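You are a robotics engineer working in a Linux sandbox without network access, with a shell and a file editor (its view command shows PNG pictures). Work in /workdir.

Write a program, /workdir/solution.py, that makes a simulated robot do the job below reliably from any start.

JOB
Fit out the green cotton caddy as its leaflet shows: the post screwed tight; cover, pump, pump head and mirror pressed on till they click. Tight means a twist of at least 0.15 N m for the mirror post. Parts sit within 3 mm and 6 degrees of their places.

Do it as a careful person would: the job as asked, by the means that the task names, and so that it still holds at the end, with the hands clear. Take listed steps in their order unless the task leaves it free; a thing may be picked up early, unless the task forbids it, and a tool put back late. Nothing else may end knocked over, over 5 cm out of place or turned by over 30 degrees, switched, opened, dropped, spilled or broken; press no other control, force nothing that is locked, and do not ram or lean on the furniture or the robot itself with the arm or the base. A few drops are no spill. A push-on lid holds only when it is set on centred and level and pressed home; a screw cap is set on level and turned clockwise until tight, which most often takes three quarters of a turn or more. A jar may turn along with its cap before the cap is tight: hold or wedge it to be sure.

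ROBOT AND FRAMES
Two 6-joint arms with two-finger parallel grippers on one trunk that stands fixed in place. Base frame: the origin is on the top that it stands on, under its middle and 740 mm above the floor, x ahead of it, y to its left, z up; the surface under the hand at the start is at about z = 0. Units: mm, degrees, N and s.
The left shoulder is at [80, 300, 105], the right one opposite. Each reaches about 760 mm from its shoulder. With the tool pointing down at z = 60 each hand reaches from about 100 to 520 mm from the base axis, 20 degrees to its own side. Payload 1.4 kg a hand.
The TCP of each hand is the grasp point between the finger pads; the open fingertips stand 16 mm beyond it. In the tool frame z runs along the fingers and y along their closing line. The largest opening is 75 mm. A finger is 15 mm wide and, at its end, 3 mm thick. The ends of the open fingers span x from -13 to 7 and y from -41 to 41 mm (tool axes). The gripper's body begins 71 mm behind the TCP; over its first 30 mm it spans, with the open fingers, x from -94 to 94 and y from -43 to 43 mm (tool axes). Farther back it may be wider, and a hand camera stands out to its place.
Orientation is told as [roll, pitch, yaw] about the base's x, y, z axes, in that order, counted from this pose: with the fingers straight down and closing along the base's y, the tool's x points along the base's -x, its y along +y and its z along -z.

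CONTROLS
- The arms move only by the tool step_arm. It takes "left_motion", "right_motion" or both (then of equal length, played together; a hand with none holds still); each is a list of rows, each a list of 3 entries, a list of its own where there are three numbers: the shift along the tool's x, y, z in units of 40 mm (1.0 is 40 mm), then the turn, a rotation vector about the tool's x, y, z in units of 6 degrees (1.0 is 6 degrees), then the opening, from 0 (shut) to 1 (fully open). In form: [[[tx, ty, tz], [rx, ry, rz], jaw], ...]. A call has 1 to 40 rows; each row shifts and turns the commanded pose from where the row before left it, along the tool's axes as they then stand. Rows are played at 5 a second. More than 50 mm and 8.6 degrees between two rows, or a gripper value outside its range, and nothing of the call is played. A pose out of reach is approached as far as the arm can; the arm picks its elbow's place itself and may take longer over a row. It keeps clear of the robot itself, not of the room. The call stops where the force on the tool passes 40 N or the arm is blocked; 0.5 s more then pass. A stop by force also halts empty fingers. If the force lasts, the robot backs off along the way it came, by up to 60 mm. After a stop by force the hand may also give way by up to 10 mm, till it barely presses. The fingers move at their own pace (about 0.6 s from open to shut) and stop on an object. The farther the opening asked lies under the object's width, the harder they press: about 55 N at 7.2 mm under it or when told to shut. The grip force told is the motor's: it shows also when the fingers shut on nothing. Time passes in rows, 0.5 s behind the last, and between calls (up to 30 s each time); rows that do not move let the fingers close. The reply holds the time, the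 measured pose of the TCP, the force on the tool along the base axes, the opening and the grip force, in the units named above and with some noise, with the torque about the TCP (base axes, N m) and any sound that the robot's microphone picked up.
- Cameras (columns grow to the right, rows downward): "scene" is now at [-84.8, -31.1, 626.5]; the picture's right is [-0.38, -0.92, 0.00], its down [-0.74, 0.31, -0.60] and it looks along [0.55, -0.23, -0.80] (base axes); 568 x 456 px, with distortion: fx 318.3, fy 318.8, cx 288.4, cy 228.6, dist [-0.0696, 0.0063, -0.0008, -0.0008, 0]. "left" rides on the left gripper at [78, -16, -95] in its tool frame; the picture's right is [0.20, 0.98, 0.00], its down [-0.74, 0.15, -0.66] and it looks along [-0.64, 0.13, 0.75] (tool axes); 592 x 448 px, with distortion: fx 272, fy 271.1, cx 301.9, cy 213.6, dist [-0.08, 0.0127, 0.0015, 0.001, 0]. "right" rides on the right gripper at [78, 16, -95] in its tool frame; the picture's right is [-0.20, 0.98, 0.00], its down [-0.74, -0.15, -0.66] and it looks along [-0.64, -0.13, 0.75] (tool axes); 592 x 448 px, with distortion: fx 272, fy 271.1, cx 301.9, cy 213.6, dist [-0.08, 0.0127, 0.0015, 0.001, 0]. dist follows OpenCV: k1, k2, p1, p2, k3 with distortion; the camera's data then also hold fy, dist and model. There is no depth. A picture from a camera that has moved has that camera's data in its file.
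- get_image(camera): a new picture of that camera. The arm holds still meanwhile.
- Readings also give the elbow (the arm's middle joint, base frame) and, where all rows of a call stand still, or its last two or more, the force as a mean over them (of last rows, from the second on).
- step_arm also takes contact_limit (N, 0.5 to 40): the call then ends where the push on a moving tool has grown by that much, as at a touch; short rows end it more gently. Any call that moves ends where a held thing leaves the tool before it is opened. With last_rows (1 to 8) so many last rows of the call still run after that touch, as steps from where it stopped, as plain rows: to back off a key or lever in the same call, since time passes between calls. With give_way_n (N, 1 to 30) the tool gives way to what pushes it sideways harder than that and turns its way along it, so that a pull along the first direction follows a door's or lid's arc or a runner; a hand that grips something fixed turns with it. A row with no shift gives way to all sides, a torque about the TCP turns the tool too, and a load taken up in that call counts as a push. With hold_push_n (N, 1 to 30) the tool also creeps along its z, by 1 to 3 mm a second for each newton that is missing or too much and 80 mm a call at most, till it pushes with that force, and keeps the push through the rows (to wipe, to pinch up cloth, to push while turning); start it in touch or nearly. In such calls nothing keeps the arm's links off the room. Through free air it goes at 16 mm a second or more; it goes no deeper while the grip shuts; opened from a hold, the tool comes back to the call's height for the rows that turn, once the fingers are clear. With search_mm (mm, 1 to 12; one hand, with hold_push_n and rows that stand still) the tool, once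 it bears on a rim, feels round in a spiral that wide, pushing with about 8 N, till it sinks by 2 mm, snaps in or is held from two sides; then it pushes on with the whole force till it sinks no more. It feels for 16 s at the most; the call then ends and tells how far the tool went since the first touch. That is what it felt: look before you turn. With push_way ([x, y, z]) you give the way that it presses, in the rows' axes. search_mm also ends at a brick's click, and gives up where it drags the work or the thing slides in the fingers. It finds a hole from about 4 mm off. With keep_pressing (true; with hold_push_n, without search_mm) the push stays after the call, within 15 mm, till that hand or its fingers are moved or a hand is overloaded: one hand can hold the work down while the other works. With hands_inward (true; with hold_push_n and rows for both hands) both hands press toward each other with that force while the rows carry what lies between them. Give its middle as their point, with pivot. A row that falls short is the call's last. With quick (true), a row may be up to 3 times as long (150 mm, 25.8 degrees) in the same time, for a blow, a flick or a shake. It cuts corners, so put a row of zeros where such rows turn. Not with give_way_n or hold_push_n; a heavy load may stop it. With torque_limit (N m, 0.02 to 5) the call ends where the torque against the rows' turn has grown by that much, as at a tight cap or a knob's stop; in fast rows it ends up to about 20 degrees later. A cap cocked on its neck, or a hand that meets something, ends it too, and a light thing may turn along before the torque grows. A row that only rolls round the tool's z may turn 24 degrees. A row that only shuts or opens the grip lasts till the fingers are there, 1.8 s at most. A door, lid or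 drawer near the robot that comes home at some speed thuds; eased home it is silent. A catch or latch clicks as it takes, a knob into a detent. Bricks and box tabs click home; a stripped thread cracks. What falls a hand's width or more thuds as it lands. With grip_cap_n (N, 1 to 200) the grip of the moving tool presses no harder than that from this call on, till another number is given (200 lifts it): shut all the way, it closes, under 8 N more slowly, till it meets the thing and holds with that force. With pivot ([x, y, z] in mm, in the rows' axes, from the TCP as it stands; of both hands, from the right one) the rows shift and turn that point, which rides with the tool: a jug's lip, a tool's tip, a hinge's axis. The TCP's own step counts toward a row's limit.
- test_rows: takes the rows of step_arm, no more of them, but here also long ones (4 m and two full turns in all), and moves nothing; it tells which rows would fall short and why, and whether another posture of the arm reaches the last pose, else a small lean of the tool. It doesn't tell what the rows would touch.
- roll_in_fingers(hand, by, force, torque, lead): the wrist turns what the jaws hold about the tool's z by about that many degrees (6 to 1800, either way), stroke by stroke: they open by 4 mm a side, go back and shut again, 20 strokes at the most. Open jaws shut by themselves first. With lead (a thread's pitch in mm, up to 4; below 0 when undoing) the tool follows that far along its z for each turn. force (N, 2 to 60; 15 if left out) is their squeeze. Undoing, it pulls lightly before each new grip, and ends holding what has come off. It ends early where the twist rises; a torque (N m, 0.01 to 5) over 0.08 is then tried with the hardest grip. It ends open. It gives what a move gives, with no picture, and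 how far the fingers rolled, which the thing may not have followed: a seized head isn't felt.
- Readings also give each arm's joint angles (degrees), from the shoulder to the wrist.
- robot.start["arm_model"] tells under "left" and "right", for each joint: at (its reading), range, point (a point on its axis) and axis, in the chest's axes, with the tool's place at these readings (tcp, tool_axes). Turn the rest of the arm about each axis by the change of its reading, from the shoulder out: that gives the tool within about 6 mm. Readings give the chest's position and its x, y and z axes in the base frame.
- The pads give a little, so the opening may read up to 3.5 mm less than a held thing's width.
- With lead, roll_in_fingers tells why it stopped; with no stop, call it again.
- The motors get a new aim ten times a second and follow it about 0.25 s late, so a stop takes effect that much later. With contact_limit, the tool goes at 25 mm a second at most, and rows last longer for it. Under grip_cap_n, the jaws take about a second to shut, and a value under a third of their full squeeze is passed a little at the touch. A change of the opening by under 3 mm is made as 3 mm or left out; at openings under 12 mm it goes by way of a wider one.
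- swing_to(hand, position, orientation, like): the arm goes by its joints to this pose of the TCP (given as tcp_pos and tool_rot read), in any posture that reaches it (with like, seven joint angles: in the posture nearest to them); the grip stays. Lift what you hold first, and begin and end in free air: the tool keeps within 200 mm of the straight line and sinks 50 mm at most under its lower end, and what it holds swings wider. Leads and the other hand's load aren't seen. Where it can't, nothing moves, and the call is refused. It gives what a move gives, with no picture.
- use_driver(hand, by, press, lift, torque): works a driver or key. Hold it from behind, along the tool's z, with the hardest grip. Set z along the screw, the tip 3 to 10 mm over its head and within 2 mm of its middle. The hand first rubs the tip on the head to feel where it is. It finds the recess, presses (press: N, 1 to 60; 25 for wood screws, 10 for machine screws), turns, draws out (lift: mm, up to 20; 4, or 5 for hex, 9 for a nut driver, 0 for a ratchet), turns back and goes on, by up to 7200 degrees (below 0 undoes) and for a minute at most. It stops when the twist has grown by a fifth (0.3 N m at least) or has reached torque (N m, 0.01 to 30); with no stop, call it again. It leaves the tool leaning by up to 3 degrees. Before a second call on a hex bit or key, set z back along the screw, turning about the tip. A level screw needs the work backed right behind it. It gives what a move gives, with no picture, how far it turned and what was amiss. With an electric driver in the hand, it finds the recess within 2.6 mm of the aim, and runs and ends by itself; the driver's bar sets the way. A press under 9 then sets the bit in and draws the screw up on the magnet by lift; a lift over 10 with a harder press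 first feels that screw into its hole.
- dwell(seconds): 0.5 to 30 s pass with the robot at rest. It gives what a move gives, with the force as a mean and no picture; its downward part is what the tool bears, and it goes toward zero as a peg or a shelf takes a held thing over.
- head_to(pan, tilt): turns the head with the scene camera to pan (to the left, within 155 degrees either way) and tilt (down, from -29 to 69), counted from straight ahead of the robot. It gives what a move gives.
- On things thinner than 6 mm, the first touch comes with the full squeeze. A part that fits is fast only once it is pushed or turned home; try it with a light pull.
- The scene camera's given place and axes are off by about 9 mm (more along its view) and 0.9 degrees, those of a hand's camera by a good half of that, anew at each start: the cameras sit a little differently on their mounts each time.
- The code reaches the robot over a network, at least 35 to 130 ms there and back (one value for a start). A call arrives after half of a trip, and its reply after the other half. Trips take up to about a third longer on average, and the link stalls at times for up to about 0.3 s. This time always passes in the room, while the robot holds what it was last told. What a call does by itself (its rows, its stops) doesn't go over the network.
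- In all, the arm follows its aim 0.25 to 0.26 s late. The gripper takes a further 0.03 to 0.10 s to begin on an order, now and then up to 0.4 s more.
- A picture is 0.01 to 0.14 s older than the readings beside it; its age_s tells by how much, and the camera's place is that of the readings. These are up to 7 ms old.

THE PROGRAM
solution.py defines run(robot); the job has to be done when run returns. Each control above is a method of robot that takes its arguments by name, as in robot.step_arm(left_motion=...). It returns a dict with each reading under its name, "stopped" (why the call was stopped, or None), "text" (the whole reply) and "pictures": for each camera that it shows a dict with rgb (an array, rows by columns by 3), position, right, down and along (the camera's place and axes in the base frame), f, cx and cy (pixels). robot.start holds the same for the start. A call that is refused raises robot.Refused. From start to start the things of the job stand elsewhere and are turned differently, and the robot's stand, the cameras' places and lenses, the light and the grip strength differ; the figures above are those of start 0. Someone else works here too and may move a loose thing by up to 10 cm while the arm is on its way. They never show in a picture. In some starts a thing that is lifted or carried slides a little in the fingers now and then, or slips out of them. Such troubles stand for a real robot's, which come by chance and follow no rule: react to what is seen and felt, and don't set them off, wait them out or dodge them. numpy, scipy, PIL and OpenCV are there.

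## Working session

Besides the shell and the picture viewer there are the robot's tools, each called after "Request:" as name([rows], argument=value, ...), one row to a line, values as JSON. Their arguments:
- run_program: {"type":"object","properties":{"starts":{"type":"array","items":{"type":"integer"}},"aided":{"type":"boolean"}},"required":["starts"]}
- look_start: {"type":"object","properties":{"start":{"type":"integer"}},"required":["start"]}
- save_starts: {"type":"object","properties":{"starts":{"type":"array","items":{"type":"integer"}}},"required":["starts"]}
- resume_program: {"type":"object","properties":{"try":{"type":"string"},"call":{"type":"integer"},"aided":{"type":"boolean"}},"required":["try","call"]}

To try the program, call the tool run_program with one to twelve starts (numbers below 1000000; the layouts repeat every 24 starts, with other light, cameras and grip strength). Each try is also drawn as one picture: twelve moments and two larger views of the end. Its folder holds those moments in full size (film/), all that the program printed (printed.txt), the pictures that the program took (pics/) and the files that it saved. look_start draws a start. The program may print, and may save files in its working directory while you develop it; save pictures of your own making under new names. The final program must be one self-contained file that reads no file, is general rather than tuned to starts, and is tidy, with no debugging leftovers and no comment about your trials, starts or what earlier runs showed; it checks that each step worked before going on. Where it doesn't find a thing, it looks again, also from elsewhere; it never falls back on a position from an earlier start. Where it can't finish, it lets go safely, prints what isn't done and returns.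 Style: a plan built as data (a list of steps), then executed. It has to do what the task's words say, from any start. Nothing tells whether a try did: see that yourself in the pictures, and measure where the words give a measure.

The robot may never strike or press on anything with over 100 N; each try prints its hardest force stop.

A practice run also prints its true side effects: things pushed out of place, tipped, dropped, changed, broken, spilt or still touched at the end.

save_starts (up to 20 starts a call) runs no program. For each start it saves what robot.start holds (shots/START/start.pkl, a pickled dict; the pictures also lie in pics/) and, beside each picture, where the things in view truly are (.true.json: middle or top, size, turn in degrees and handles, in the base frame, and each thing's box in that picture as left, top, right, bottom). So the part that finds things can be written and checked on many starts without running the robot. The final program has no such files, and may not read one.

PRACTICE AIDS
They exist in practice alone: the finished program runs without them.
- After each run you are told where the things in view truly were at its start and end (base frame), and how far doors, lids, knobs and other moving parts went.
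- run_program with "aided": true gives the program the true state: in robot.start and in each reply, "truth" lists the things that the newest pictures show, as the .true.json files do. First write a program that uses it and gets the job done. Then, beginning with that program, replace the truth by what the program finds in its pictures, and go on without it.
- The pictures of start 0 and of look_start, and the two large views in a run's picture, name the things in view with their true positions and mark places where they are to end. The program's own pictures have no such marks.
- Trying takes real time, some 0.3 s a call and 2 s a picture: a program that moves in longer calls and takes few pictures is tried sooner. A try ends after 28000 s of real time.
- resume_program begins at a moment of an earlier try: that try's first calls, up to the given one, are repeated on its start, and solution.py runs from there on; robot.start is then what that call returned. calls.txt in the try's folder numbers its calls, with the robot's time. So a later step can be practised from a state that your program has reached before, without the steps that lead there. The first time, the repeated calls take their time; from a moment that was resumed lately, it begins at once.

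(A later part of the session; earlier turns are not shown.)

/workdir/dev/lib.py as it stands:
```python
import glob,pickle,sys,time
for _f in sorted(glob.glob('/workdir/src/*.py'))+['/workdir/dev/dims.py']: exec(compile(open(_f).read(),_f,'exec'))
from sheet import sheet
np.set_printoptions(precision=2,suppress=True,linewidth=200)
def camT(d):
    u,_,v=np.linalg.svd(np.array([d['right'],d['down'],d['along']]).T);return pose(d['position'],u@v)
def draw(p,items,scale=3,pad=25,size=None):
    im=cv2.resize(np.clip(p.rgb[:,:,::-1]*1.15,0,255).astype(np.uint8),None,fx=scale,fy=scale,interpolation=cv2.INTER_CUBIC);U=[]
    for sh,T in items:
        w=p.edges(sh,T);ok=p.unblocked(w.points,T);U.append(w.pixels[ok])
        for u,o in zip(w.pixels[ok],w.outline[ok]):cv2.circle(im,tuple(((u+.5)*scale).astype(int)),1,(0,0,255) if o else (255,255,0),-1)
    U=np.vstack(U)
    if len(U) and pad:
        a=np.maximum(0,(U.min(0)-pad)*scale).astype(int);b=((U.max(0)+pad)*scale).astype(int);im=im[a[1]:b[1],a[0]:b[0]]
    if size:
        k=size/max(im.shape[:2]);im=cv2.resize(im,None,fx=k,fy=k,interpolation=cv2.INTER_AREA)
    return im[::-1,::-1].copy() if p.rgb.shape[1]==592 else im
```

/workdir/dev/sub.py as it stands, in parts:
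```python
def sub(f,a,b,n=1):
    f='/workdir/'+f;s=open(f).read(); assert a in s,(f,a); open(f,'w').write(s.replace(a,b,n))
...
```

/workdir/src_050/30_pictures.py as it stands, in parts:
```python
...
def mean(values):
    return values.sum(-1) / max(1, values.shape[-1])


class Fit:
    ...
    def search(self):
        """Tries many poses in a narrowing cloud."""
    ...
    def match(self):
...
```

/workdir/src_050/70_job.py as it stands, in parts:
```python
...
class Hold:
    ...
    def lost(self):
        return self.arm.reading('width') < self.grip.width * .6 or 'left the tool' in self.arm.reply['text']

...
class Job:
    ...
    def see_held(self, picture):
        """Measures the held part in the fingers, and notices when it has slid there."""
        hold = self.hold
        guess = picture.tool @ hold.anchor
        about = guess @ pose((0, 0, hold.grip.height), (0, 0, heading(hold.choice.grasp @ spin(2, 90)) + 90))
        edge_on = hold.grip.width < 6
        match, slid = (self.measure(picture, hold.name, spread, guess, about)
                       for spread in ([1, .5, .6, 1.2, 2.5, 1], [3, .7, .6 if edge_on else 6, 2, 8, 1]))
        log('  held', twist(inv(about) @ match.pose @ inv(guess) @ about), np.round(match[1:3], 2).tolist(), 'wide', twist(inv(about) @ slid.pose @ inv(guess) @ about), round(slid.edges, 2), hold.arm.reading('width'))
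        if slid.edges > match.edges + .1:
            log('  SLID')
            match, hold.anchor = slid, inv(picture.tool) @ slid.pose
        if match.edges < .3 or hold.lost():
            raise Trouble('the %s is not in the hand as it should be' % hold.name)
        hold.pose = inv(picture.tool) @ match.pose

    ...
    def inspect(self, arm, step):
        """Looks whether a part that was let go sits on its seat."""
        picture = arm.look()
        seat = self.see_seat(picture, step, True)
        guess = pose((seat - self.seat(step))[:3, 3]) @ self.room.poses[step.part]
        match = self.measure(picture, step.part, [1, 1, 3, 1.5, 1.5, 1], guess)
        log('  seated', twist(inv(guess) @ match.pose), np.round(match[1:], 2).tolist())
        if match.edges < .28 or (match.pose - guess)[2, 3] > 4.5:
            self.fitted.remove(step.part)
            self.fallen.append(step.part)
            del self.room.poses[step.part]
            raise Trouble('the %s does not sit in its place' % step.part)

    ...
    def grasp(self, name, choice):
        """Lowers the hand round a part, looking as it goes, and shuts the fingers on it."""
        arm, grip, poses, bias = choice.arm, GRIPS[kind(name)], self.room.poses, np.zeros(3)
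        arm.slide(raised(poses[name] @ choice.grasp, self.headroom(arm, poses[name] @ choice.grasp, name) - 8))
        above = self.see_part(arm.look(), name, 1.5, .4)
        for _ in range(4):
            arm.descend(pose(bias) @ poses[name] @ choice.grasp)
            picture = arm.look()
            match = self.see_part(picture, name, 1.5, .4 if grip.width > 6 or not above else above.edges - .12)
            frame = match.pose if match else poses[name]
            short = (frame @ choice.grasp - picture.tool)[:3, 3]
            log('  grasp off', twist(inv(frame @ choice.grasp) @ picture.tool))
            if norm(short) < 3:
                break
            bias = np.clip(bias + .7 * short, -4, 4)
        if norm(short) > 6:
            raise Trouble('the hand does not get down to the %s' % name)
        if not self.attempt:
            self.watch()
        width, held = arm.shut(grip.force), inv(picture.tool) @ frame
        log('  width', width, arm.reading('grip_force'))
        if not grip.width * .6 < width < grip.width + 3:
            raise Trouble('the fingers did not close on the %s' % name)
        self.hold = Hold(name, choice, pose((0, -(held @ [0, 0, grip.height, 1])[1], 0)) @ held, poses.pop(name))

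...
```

```bash
cd /workdir; python - <<'E'
import glob,re,collections,numpy as np
S=[]
for f in sorted(glob.glob('runs/039_*/out.txt')+glob.glob('runs/050_*/out.txt')):
    cur=None
    for l in open(f):
        m=re.search(r'STEP (\w+( \d)?) (left|right) tilt (\d+)',l)
        if m:cur=[f[5:17],m[1],m[3],[]];S.append(cur)
        m=re.search(r'grasp off \[(.*)\]',l)
        if m:cur[3].append(np.array(m[1].split(),float)[:3])
S=[s for s in S if s[3]];print(len(S),collections.Counter(len(s[3]) for s in S))
F=np.array([s[3][0] for s in S]);print('first mean',F.mean(0).round(1),'sd',F.std(0).round(1),np.percentile(np.linalg.norm(F,axis=1),[50,90,97,100]).round(1))
for s in S:
    if len(s[3])>2:print(s[:3],[v.tolist() for v in s[3]])
E
sed -n '/TROUBLE the mirror/,$p' runs/050_start107/out.txt | cut -c1-150 | grep "STEP\|  at\|held\|push" | head; sed -n '/STEP mirror/,/TROUBLE/p' runs/050_start107/out.txt | grep "  at " | sed -n 10,17p | cut -c1-90; sed -n '/STEP bottle/,/SNAP 4/p' runs/050_start106/out.txt | grep "STEP\|held\|TROUBLE\|TRUTH\|FALLEN\|width\|SLID" | cut -c1-170; grep -A8 "TROUBLE the left" runs/050_start109/out.txt | grep "TRUTH\|FALLEN" | cut -c1-170
```

```text
371 Counter({1: 283, 2: 72, 3: 10, 4: 6})
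first mean [ 0.6 -0.2 -0.3] sd [1.4 1.1 1.7] [2.  3.9 4.8 6.7]
['039_start84/', 'pot', 'right'] [[0.3, -2.9, 2.2], [-3.4, -0.6, -4.0], [3.1, -0.7, 4.2]]
['039_start84/', 'head', 'right'] [[-0.4, -4.5, -0.8], [0.9, -1.1, 2.9], [-0.5, -1.0, -0.6]]
['039_start85/', 'pot', 'left'] [[2.9, -0.2, 4.3], [-2.2, 0.2, -4.2], [2.9, -0.1, 3.5]]
['039_start85/', 'mirror', 'right'] [[2.7, 3.4, 3.5], [-1.0, 1.5, -3.0], [-0.0, 0.1, 0.2]]
['039_start90/', 'mirror', 'right'] [[-3.2, 0.3, -1.2], [-0.8, 0.4, 3.3], [-0.3, -0.8, -1.1]]
['050_start101', 'pads 2', 'right'] [[4.3, 2.5, -3.0], [-3.6, 0.8, -9.3], [-1.2, -1.0, -4.9], [-1.5, -1.1, -6.3]]
['050_start101', 'pads 2', 'right'] [[4.0, 1.9, -3.5], [-3.2, 0.2, -8.8], [-2.4, 0.2, -5.3], [-1.9, 0.1, -3.0]]
['050_start104', 'cover', 'right'] [[2.4, -1.6, 2.9], [-1.3, -1.5, -3.7], [-0.4, 1.6, 0.1]]
['050_start104', 'mirror', 'right'] [[1.9, -0.2, 2.9], [-1.8, -1.0, -2.6], [-0.4, -0.6, -1.4]]
['050_start106', 'pot', 'right'] [[3.5, -0.2, 1.7], [-3.3, -0.2, -7.7], [3.7, -0.2, 5.7], [-1.7, -0.1, -2.1]]
['050_start107', 'bundle', 'left'] [[2.4, 0.1, 3.6], [-1.1, 0.2, -3.0], [4.3, -0.1, 5.1], [0.3, -0.1, -0.3]]
['050_start107', 'cover', 'right'] [[-2.7, 0.6, -1.1], [1.0, 0.1, 3.3], [0.1, -0.2, -0.4]]
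['050_start107', 'head', 'right'] [[-2.6, 1.4, -2.4], [1.0, 0.9, 3.4], [0.2, -1.5, 0.7]]
['050_start109', 'bundle', 'left'] [[1.2, -1.6, 2.4], [-2.3, -1.3, -3.9], [2.4, -0.9, 3.9], [0.6, 0.9, -0.0]]
['050_start109', 'cover', 'right'] [[-2.3, 2.4, 1.3], [1.7, 1.9, 2.6], [-1.7, 1.2, -3.8], [0.3, -0.3, 1.3]]
['050_start99/', 'bottle', 'left'] [[1.9, -2.2, 3.9], [-3.0, -0.1, -2.5], [0.2, -0.8, 1.2]]
[689 1139]   held [ 0.4 -0.1  0.6 -0.1 -0.  -0.1] [0.48, 0.19] wide [ 0.7 -0.1  0.8 -0.2  0.3 -0. ] 0.48 62.4
[698 1153] STEP mirror right tilt 15 cost 3.0 goal [ 268.  -165.   109.4] 0
[709 1169]   held [-0.3  0.  -0.2  0.4 -0.6  0.1] [0.49, 0.2] wide [-0.4  0.1 -0.3  0.4 -0.7  0.1] 0.49 62.5
[711 1175]   held [-0.2  0.  -0.2  0.2 -0.6  0.1] [0.59, 0.61] wide [-0.3  0.  -0.3  0.3 -0.7  0.1] 0.59 62.5
[713 1178]   held [-0.1  0.  -0.1  0.3 -0.6  0.1] [0.56, 0.56] wide [-0.2  0.  -0.2  0.3 -0.7  0.1] 0.56 62.5
[713 1178]   at 10 0 [-1.1  0.1 13.9]
[716 1182]   held [-0.2  0.  -0.1  0.4 -0.6  0.1] [0.55, 0.52] wide [-0.3  0.  -0.2  0.5 -0.7  0.1] 0.55 62.5
[716 1182]   at 10 1 [-0.3 -0.1  3.9] bias [-0.1 -0.3  0. ] [3.  2.8 2.8]
[718 1185]   push 8 [-0.3 -0.7  2.7] [ 0.6  2.7 10.4]
[719 1186]   push 12 [-0.5 -0.8  2.4] [-2.   1.  11.8]
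[664 1098]   at 10 9 [-1.2 -0.4 11.1] bias [-1.1 -1.3  0. ] [1.3 2.3 7. ]
[667 1102]   at 10 10 [-1.3 -0.5 10.7] bias [-1.4 -1.2  0. ] [1.9 1.2 8.8]
[670 1106]   at 10 11 [-1.1 -0.7 10.5] bias [-0.7 -1.8  0. ] [1.1 2.  6.6]
[673 1111]   at 10 12 [-1.6 -2.1 10.9] bias [-1.4 -1.   0. ] [1.6 0.8 6.1]
[676 1115]   at 10 13 [ 1.6 -0.1 10.7] bias [-0.5 -0.4  0. ] [1.6 1.4 6.8]
[679 1120]   at 10 14 [-1.  -0.  10.7] bias [-0.9  0.   0. ] [2.2 0.7 6.8]
[682 1124]   at 10 15 [-2.   0.4 10.8] bias [-1.1 -0.2  0. ] [3.9 0.7 6.8]
[685 1128]   at 10 16 [-0.1  0.5 10.8] bias [-1.8 -0.9  0. ] [3.  0.1 7.5]
[267 552] STEP bottle left tilt 15 cost 3.7 goal [260.  -93.6   5. ] 0
[282 577]   width 39.7 25.8
[284 578]   held [-2.2 -0.   0.6 -0.7  3.1  0. ] [0.46, 0.85] wide [-2.3 -0.   0.5 -0.8  3.1  0. ] 0.46 39.7
[288 591]   held [-2.2 -0.   0.4 -0.9  3.3  0.3] [0.34, 0.64] wide [-3.7 -0.4  1.4 -0.4  0.  -0.1] 0.4 39.7
[290 593]   held [-1.6  0.1  0.1 -0.7  1.4  0.2] [0.29, 0.53] wide [-3.  -0.2  1.  -0.1 -2.   0. ] 0.34 39.7
[290 593] TROUBLE the bottle is not in the hand as it should be
[294 605]   held [-2.  -0.   0.6 -0.6  3.4 -0.1] [0.5, 0.89] wide [-2.  -0.   0.7 -0.6  3.5 -0.2] 0.5 39.6
[302 619] STEP bottle left tilt 20 cost 4.0 goal [258.7 -94.7   5. ] 0
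[312 645]   width 39.8 26.5
[314 646]   held [-2.3 -0.2  0.9 -0.6  2.8 -0.3] [0.38, 0.81] wide [-3.4 -0.5  2.8 -0.5  0.3  0.7] 0.46 39.8
[315 650]    SAYS step_arm stopped in row 4 (left hand): the held thing left the tool; the commanded pose is now the measured one stopped in row 4 (left hand): the held t
[315 650] TROUBLE the left arm was stopped on its way
[326 692]   FALLEN [469.6 123.    0. ] 0 [(2.01, array([475., 129.,   0.]), 0), (2.0, array([475., 129.,   0.]), 0)]
[326 692] STEP bottle left tilt 20 cost 4.7 goal [258.7 -94.7   5. ] 0
[342 726]   width 39.9 26.8
[344 728]   held [-1.3 -0.5  0.5 -1.   2.9 -0.2] [0.47, 0.78] wide [-3.4 -0.9  0.7 -0.5 -2.7  0.9] 0.44 39.9
[346 734]   held [-1.5 -0.2  1.2  0.7 -2.9 -0.3] [0.33, 0.57] wide [-2.4 -0.5  2.  -0.9  0.4 -0.2] 0.39 39.9
[348 737]   held [-0.8 -0.2  0.5 -0.8  2.3  0.3] [0.26, 0.52] wide [-1.2 -0.2  1.9  0.8 -2.3  0.1] 0.36 39.9
[348 737] TROUBLE the bottle is not in the hand as it should be
[352 746]   held [-1.2 -0.5  0.5 -0.8  2.5  0. ] [0.47, 0.75] wide [-3.1 -0.8  1.  -0.6 -3.2  0.7] 0.46 39.8
[366 789]   FALLEN [465.7 120.4   0. ] 0 [(1.96, array([470., 125.,   0.]), 0), (1.95, array([470., 125.,   0.]), 0)]
[366 789] STEP bottle left tilt 15 cost 4.6 goal [258.2 -94.5   5. ] 0
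[382 824]   width 39.8 26.6
[384 825]   held [-0.7 -0.4  0.  -1.1  2.5  0.6] [0.5, 0.89] wide [-1.  -0.5 -0.2 -1.1  2.6  0.4] 0.5 39.8
[388 835]   held [-0.7 -0.2  0.1 -1.1  2.7 -0.1] [0.35, 0.66] wide [-1.5 -0.3  1.6 -0.5 -0.2 -0.4] 0.36 39.7
[390 837]   held [-1.3 -0.4  0.6 -0.6 -2.5 -0.2] [0.34, 0.51] wide [-1.4 -0.4  1.4 -0.9 -0.6 -0. ] 0.34 39.7
[393 841]   held [-1.  -0.2  0.8  0.4 -3.2 -0.5] [0.35, 0.41] wide [-0.6 -0.1  1.3  0.5 -3.  -0.2] 0.35 39.7
[559 1041]   FALLEN [378.7 119.1   0. ] 0 [(2.21, array([376., 119.,   0.]), 0), (2.21, array([376., 119.,   0.]), 0)]
```

```bash
cd /workdir/dev; python show.py 050_start104 416:pump 478:pump 411:pump; cp ../v/s.png ../v/b.png;  python show.py 050_start107 640:mirror,post 646 661; python - <<'E'
import cv2,numpy as np
a,b=cv2.imread('/workdir/v/b.png'),cv2.imread('/workdir/v/s.png');print(a.shape,b.shape)
E
```

```text
(1280, 1158, 3) (968, 1280, 3)
```

View /workdir/v/b.png

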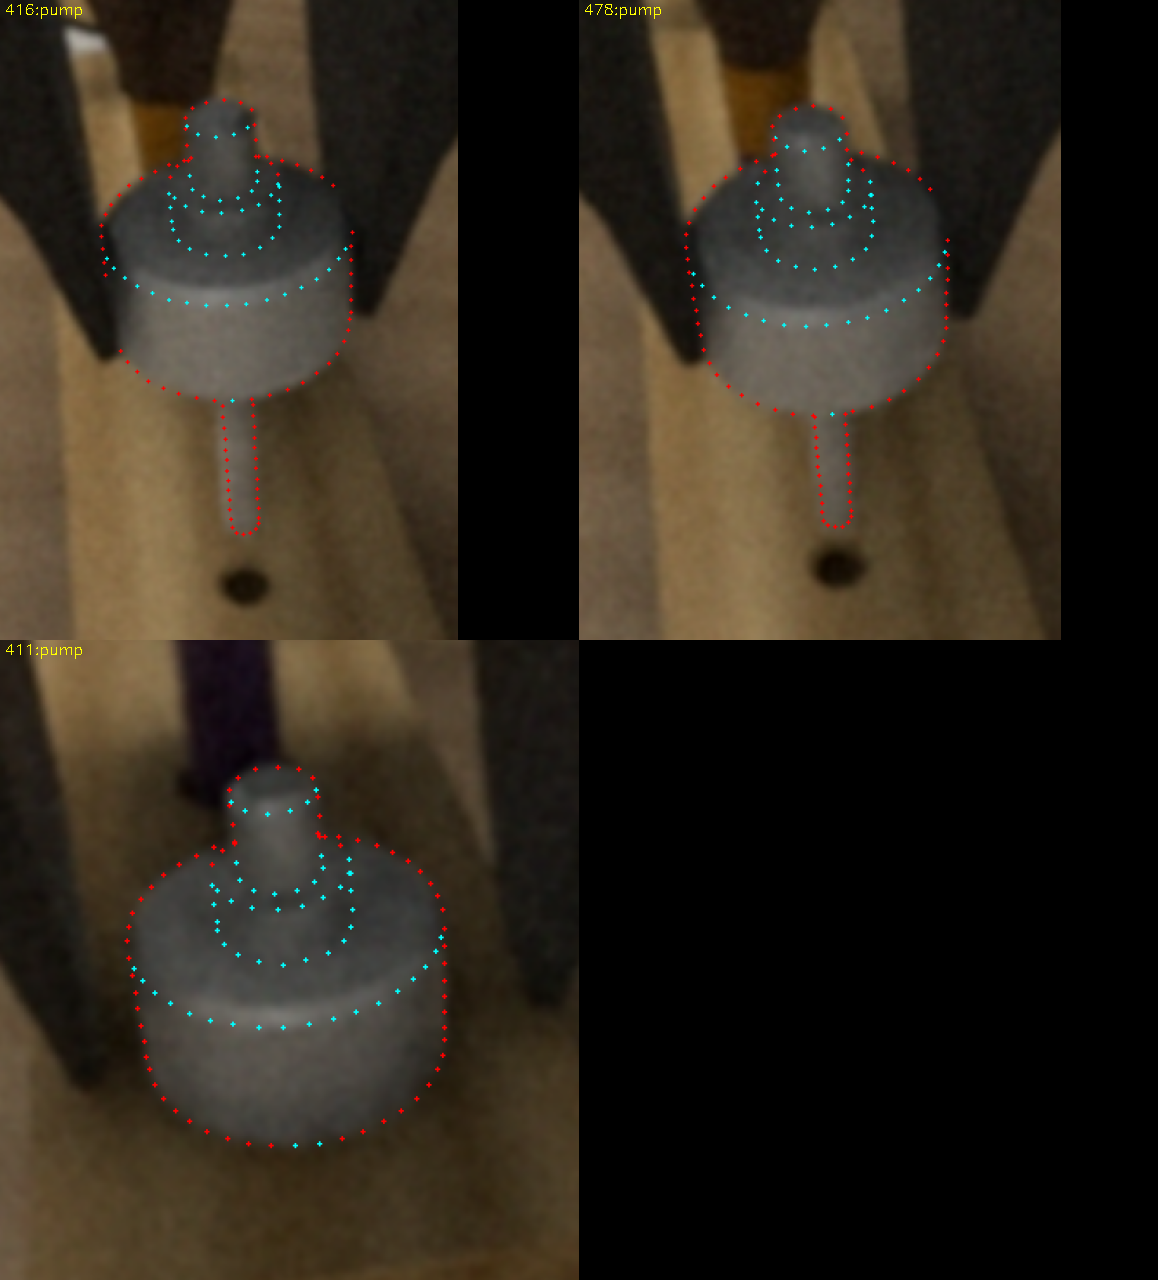

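```bash
cd /workdir; python - <<'E'
import glob,re,collections,numpy as np
D=collections.defaultdict(list);T=collections.defaultdict(list);P=collections.defaultdict(list);G=collections.defaultdict(list)
for f in sorted(glob.glob('runs/03[1379]_*/out.txt')+glob.glob('runs/050_*/out.txt')):
    part=None
    for l in open(f):
        m=re.search(r'STEP (\w+( \d)?) (left|right) tilt (\d+)',l)
        if m:part=m[1];k=0
        m=re.search(r'held \[.*\] \[([\d.]+), .*\] wide \[.*\] ([\d.]+)',l)
        if m:D[part].append((float(m[1]),float(m[2])))
        m=re.search(r'seated \[(.*)\] \[([\d.]+),',l)
        if m:T[part].append((float(m[2]),float(m[1].split()[2])))
        m=part and re.search(r'part %s \[(.*)\] \[([\d.]+),'%part,l)
        if m:
            if k==0:P[part].append(float(m[2]))
            k+=1
for k in D:
    v=np.array(D[k]);t=np.array(T.get(k,[[0,0]]));print('%-8s held'%k,np.sort(v[:,0])[:4],'seated',np.sort(t[:,0])[:3],np.sort(t[:,1])[-2:],'over',np.sort(P[k])[:3])
E
```

```text
dish     held [0.4  0.42 0.43 0.43] seated [0.58 0.59 0.59] [0.3 0.4] over [0.07 0.59 0.6 ]
post     held [0.45 0.46 0.47 0.47] seated [0] [0] over [0.45 0.53 0.53]
pot      held [0.32 0.4  0.48 0.5 ] seated [0.57 0.58 0.58] [0.3 0.5] over [0.48 0.5  0.52]
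bottle   held [0.26 0.29 0.29 0.29] seated [0.42 0.43 0.43] [-1.3 -1.1] over [0.4  0.41 0.42]
tube     held [0.37 0.41 0.42 0.46] seated [0.75 0.75 0.76] [0.8 0.8] over [0.11 0.44 0.62]
pads 1   held [0.42 0.43 0.51 0.53] seated [0.62 0.66 0.67] [-0.4 -0.3] over [0.03 0.06 0.41]
pads 2   held [0.49 0.51 0.52 0.53] seated [0.51 0.52 0.54] [-0.5 -0.4] over [0.79 0.8  0.8 ]
bundle   held [0.39 0.41 0.41 0.41] seated [0.31 0.34 0.35] [2.2 3. ] over [0.42 0.43 0.45]
pump     held [0.27 0.28 0.29 0.3 ] seated [0] [0] over [0.46 0.51 0.55]
cover    held [0.44 0.45 0.57 0.58] seated [0] [0] over [0.2  0.55 0.62]
head     held [0.32 0.37 0.38 0.39] seated [0] [0] over [0.43 0.48 0.52]
lid      held [0.58 0.6  0.6  0.6 ] seated [0.62 0.64 0.65] [0.2 0.4] over [0.04 0.61 0.64]
spatula  held [0.54 0.56 0.57 0.58] seated [0.54 0.59 0.61] [0.5 1.6] over [0.49 0.57 0.6 ]
brush    held [0.5  0.51 0.52 0.52] seated [0.46 0.47 0.5 ] [1.5 1.6] over [0.54 0.56 0.6 ]
mirror   held [0.42 0.43 0.43 0.43] seated [0] [0] over [0.39 0.39 0.4 ]
```

```bash
cd /workdir; python - <<'E'
import glob,re,collections,numpy as np
T=collections.defaultdict(list)
for f in sorted(glob.glob('runs/03[1379]_*/out.txt')+glob.glob('runs/050_*/out.txt')):
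    for l in open(f):
        m=re.search(r'STEP (\w+( \d)?) (left|right) tilt (\d+)',l)
        if m:part=m[1]
        m=re.search(r'seated \[(.*)\] \[([\d.]+), ([\d.]+)',l)
        if m:T[part].append(float(m[2])+float(m[3]))
print({k:np.sort(v)[:2].round(2).tolist() for k,v in T.items()})
exec(open('/workdir/dev/sub.py').read())
sub('src/70_job.py','if match.edges < .3 or hold.lost():','if match.edges < .2 or hold.lost():')
sub('src/70_job.py','bias + .7 * short, -4, 4','bias + .45 * short, -4, 4')
E
cat src/30_pictures.py | sed -n 120,233p
```

```text
{'dish': [1.26, 1.3], 'pot': [1.0, 1.02], 'bottle': [0.97, 0.97], 'tube': [1.22, 1.3], 'pads 1': [1.42, 1.43], 'pads 2': [1.38, 1.4], 'bundle': [0.76, 0.77], 'lid': [1.45, 1.49], 'spatula': [1.05, 1.12], 'brush': [1.32, 1.34]}
                off = np.maximum(0, np.maximum(low - self.hue, self.hue - high)) / np.float32([.15, .03, .035])
                image = np.exp(-.5 * (off * off).sum(2))
            self.maps[name, sigma] = image
        return self.maps[name, sigma]

    def painted(self, pixels, paints, sigma=0):
        """How well these pixels fit their paints; the last axis but one runs over the paints."""
        values = np.zeros(pixels.shape[:-1])
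        for paint in set(paints) & set(PAINTS):
            values[..., paints == paint] = sample(self.map(paint, sigma), pixels[..., paints == paint, :])
        return values

    def score(self, edges, edge_pixels, face_pixels, paints, sigma):
        """How well the picture shows a thing whose edges and faces fall on these pixels; both may be stacks."""
        nx, ny = edges.normals.T
        lines = (sample(self.map('lines', sigma), edge_pixels) * np.c_[nx * nx - ny * ny, 2 * nx * ny]).sum(-1)
        outside = (edge_pixels + (2 + sigma) * edges.normals)[..., edges.outline, :]
        colour = mean(self.painted(face_pixels, paints, sigma / 2))
        spill = mean(self.painted(outside, edges.paints[edges.outline], sigma / 2))
        return (1 + sigma / 2) * mean(lines) + .7 * (colour - .7 * spill)

    def peaks(self, edges, reach):
        """Where each edge point's normal crosses edges of the picture: their offsets and strengths."""
        offsets = np.arange(-reach - 1, reach + 1.1, .5)
        line = edges.pixels + offsets[:, None, None] * edges.normals
        tone = sum(sample(self.tone, line + k * edges.normals[:, ::-1] * [1, -1]) for k in (-1.2, 0, 1.2)) / 3
        slope = norm(tone[2:] - tone[:-2], axis=2)
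        before, here, after = slope[:-2], slope[1:-1], slope[2:]
        place = offsets[2:-2, None] + .25 * (before - after) / np.minimum(before - 2 * here + after, -1e-6)
        strength = (here >= before) & (here > after)
        strength = strength * here ** 2 / (here ** 2 + 9 + .05 * slope.max(0) ** 2)
        inside = self.painted(line[2:-2] - 2 * edges.normals, edges.paints)
        plain = ~edges.outline | (edges.paints == 'clear')
        return np.clip(place, -50, 50), strength * np.where(plain, 1, .35 + .65 * inside)


def mean(values):
    return values.sum(-1) / max(1, values.shape[-1])


class Fit:
    """Fits the pose of a shape to a picture, starting from a guess with this spread (shifts, then turns).

    The spread counts along the axes and about the origin of the pose 'about'.
    """

    def __init__(self, picture, shape, guess, spread, about=None):
        self.picture, self.shape = picture, shape
        self.about = guess if about is None else about
        self.local = inv(self.about) @ guess
        self.basis = np.diag(spread)[np.flatnonzero(spread)]
        self.state = np.zeros(len(self.basis))

    def pose(self, change=0):
        return self.about @ untwist((self.state + change) @ self.basis) @ self.local

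    def shown(self, points):
        return self.picture.unblocked(points, self.pose()) & (moved(self.pose(), points)[:, 2] > -1)

    def edges(self, spacing):
        """The edges in sight, and their share of those turned to the camera."""
        edges = self.picture.edges(self.shape, self.pose(), spacing)
        shown = self.shown(edges.points)
        return Edges(*(column[shown] for column in edges)), mean(shown)

    def faces(self):
        points, paints = self.picture.faces(self.shape, self.pose())
        shown = self.shown(points)
        return points[shown], paints[shown]

    def motion(self, points):
        """The points' pixels, and how they move with each number of the state."""
        pixels = self.picture.project(points, self.pose())
        return pixels, np.array([self.picture.project(points, self.pose(change)) - pixels
                                 for change in np.eye(len(self.state)) * .01]) * 100

    def search(self):
        """Tries many poses in a narrowing cloud."""
        random, count = np.random.default_rng(0), len(self.state)
        cloud = np.eye(count)
        for width, sigma in ((1.2, 3), (.6, 2), (.3, 1.3), (.15, 1)):
            changes = random.multivariate_normal(np.zeros(count), cloud * width ** 2, 300 * count)
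            changes[0] = 0
            (edges, _), (points, paints) = self.edges(7), self.faces()
            step = 1 + len(points) // 80
            pixels = [at + np.tensordot(changes, motion, 1)
                      for at, motion in (self.motion(edges.points), self.motion(points[::step]))]
            score = self.picture.score(edges, *pixels, paints[::step], sigma)
            best = changes[np.argsort(.02 * ((self.state + changes) ** 2).sum(1) - score)[:8 * count]]
            self.state = self.state + best[0]
            cloud = (best - best[0]).T @ (best - best[0]) / len(best) / width ** 2 * 4 + .01 * np.eye(count)

    def refine(self, sigmas):
        """Draws the shape's edges on to those of the picture; gives how well each one is met, and the share seen."""
        edges, share = self.edges(3)
        place, strength = self.picture.peaks(edges, 5)
        rates, change = (self.motion(edges.points)[1] * edges.normals).sum(2), np.zeros(len(self.state))
        for sigma in sigmas:
            pull = strength * np.exp(-.5 * ((place - change @ rates) / sigma) ** 2)
            total = (pull.sum(0) + .15) * max(1, place.shape[1] / 50)
            stiffness = (rates * pull.sum(0) / total) @ rates.T + np.eye(len(change))
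            change = np.linalg.solve(stiffness, rates @ ((pull * place).sum(0) / total) - self.state)
        self.state = self.state + change
        return (strength * np.exp(-.5 * ((place - change @ rates) / .9) ** 2)).max(0), share

    def match(self):
        self.search()
        self.refine((2, 1.5, 1.2))
        (met, share), (points, paints) = self.refine((1, .8, .6, .6)), self.faces()
        pixels = self.picture.project(points, self.pose())
        return Match(self.pose(), mean(met), mean(self.picture.painted(pixels, paints)),
                     mean(sample(self.picture.map('table'), pixels)), len(met), share)
```

```bash
cd /workdir; python - <<'E'
exec(open('/workdir/dev/sub.py').read())
sub('src/70_job.py','if match.edges < .28 or (match.pose','if match.edges + match.colour < .6 or (match.pose')
E
dev/build.sh dev/x3.py
```

```text
(no output)
```

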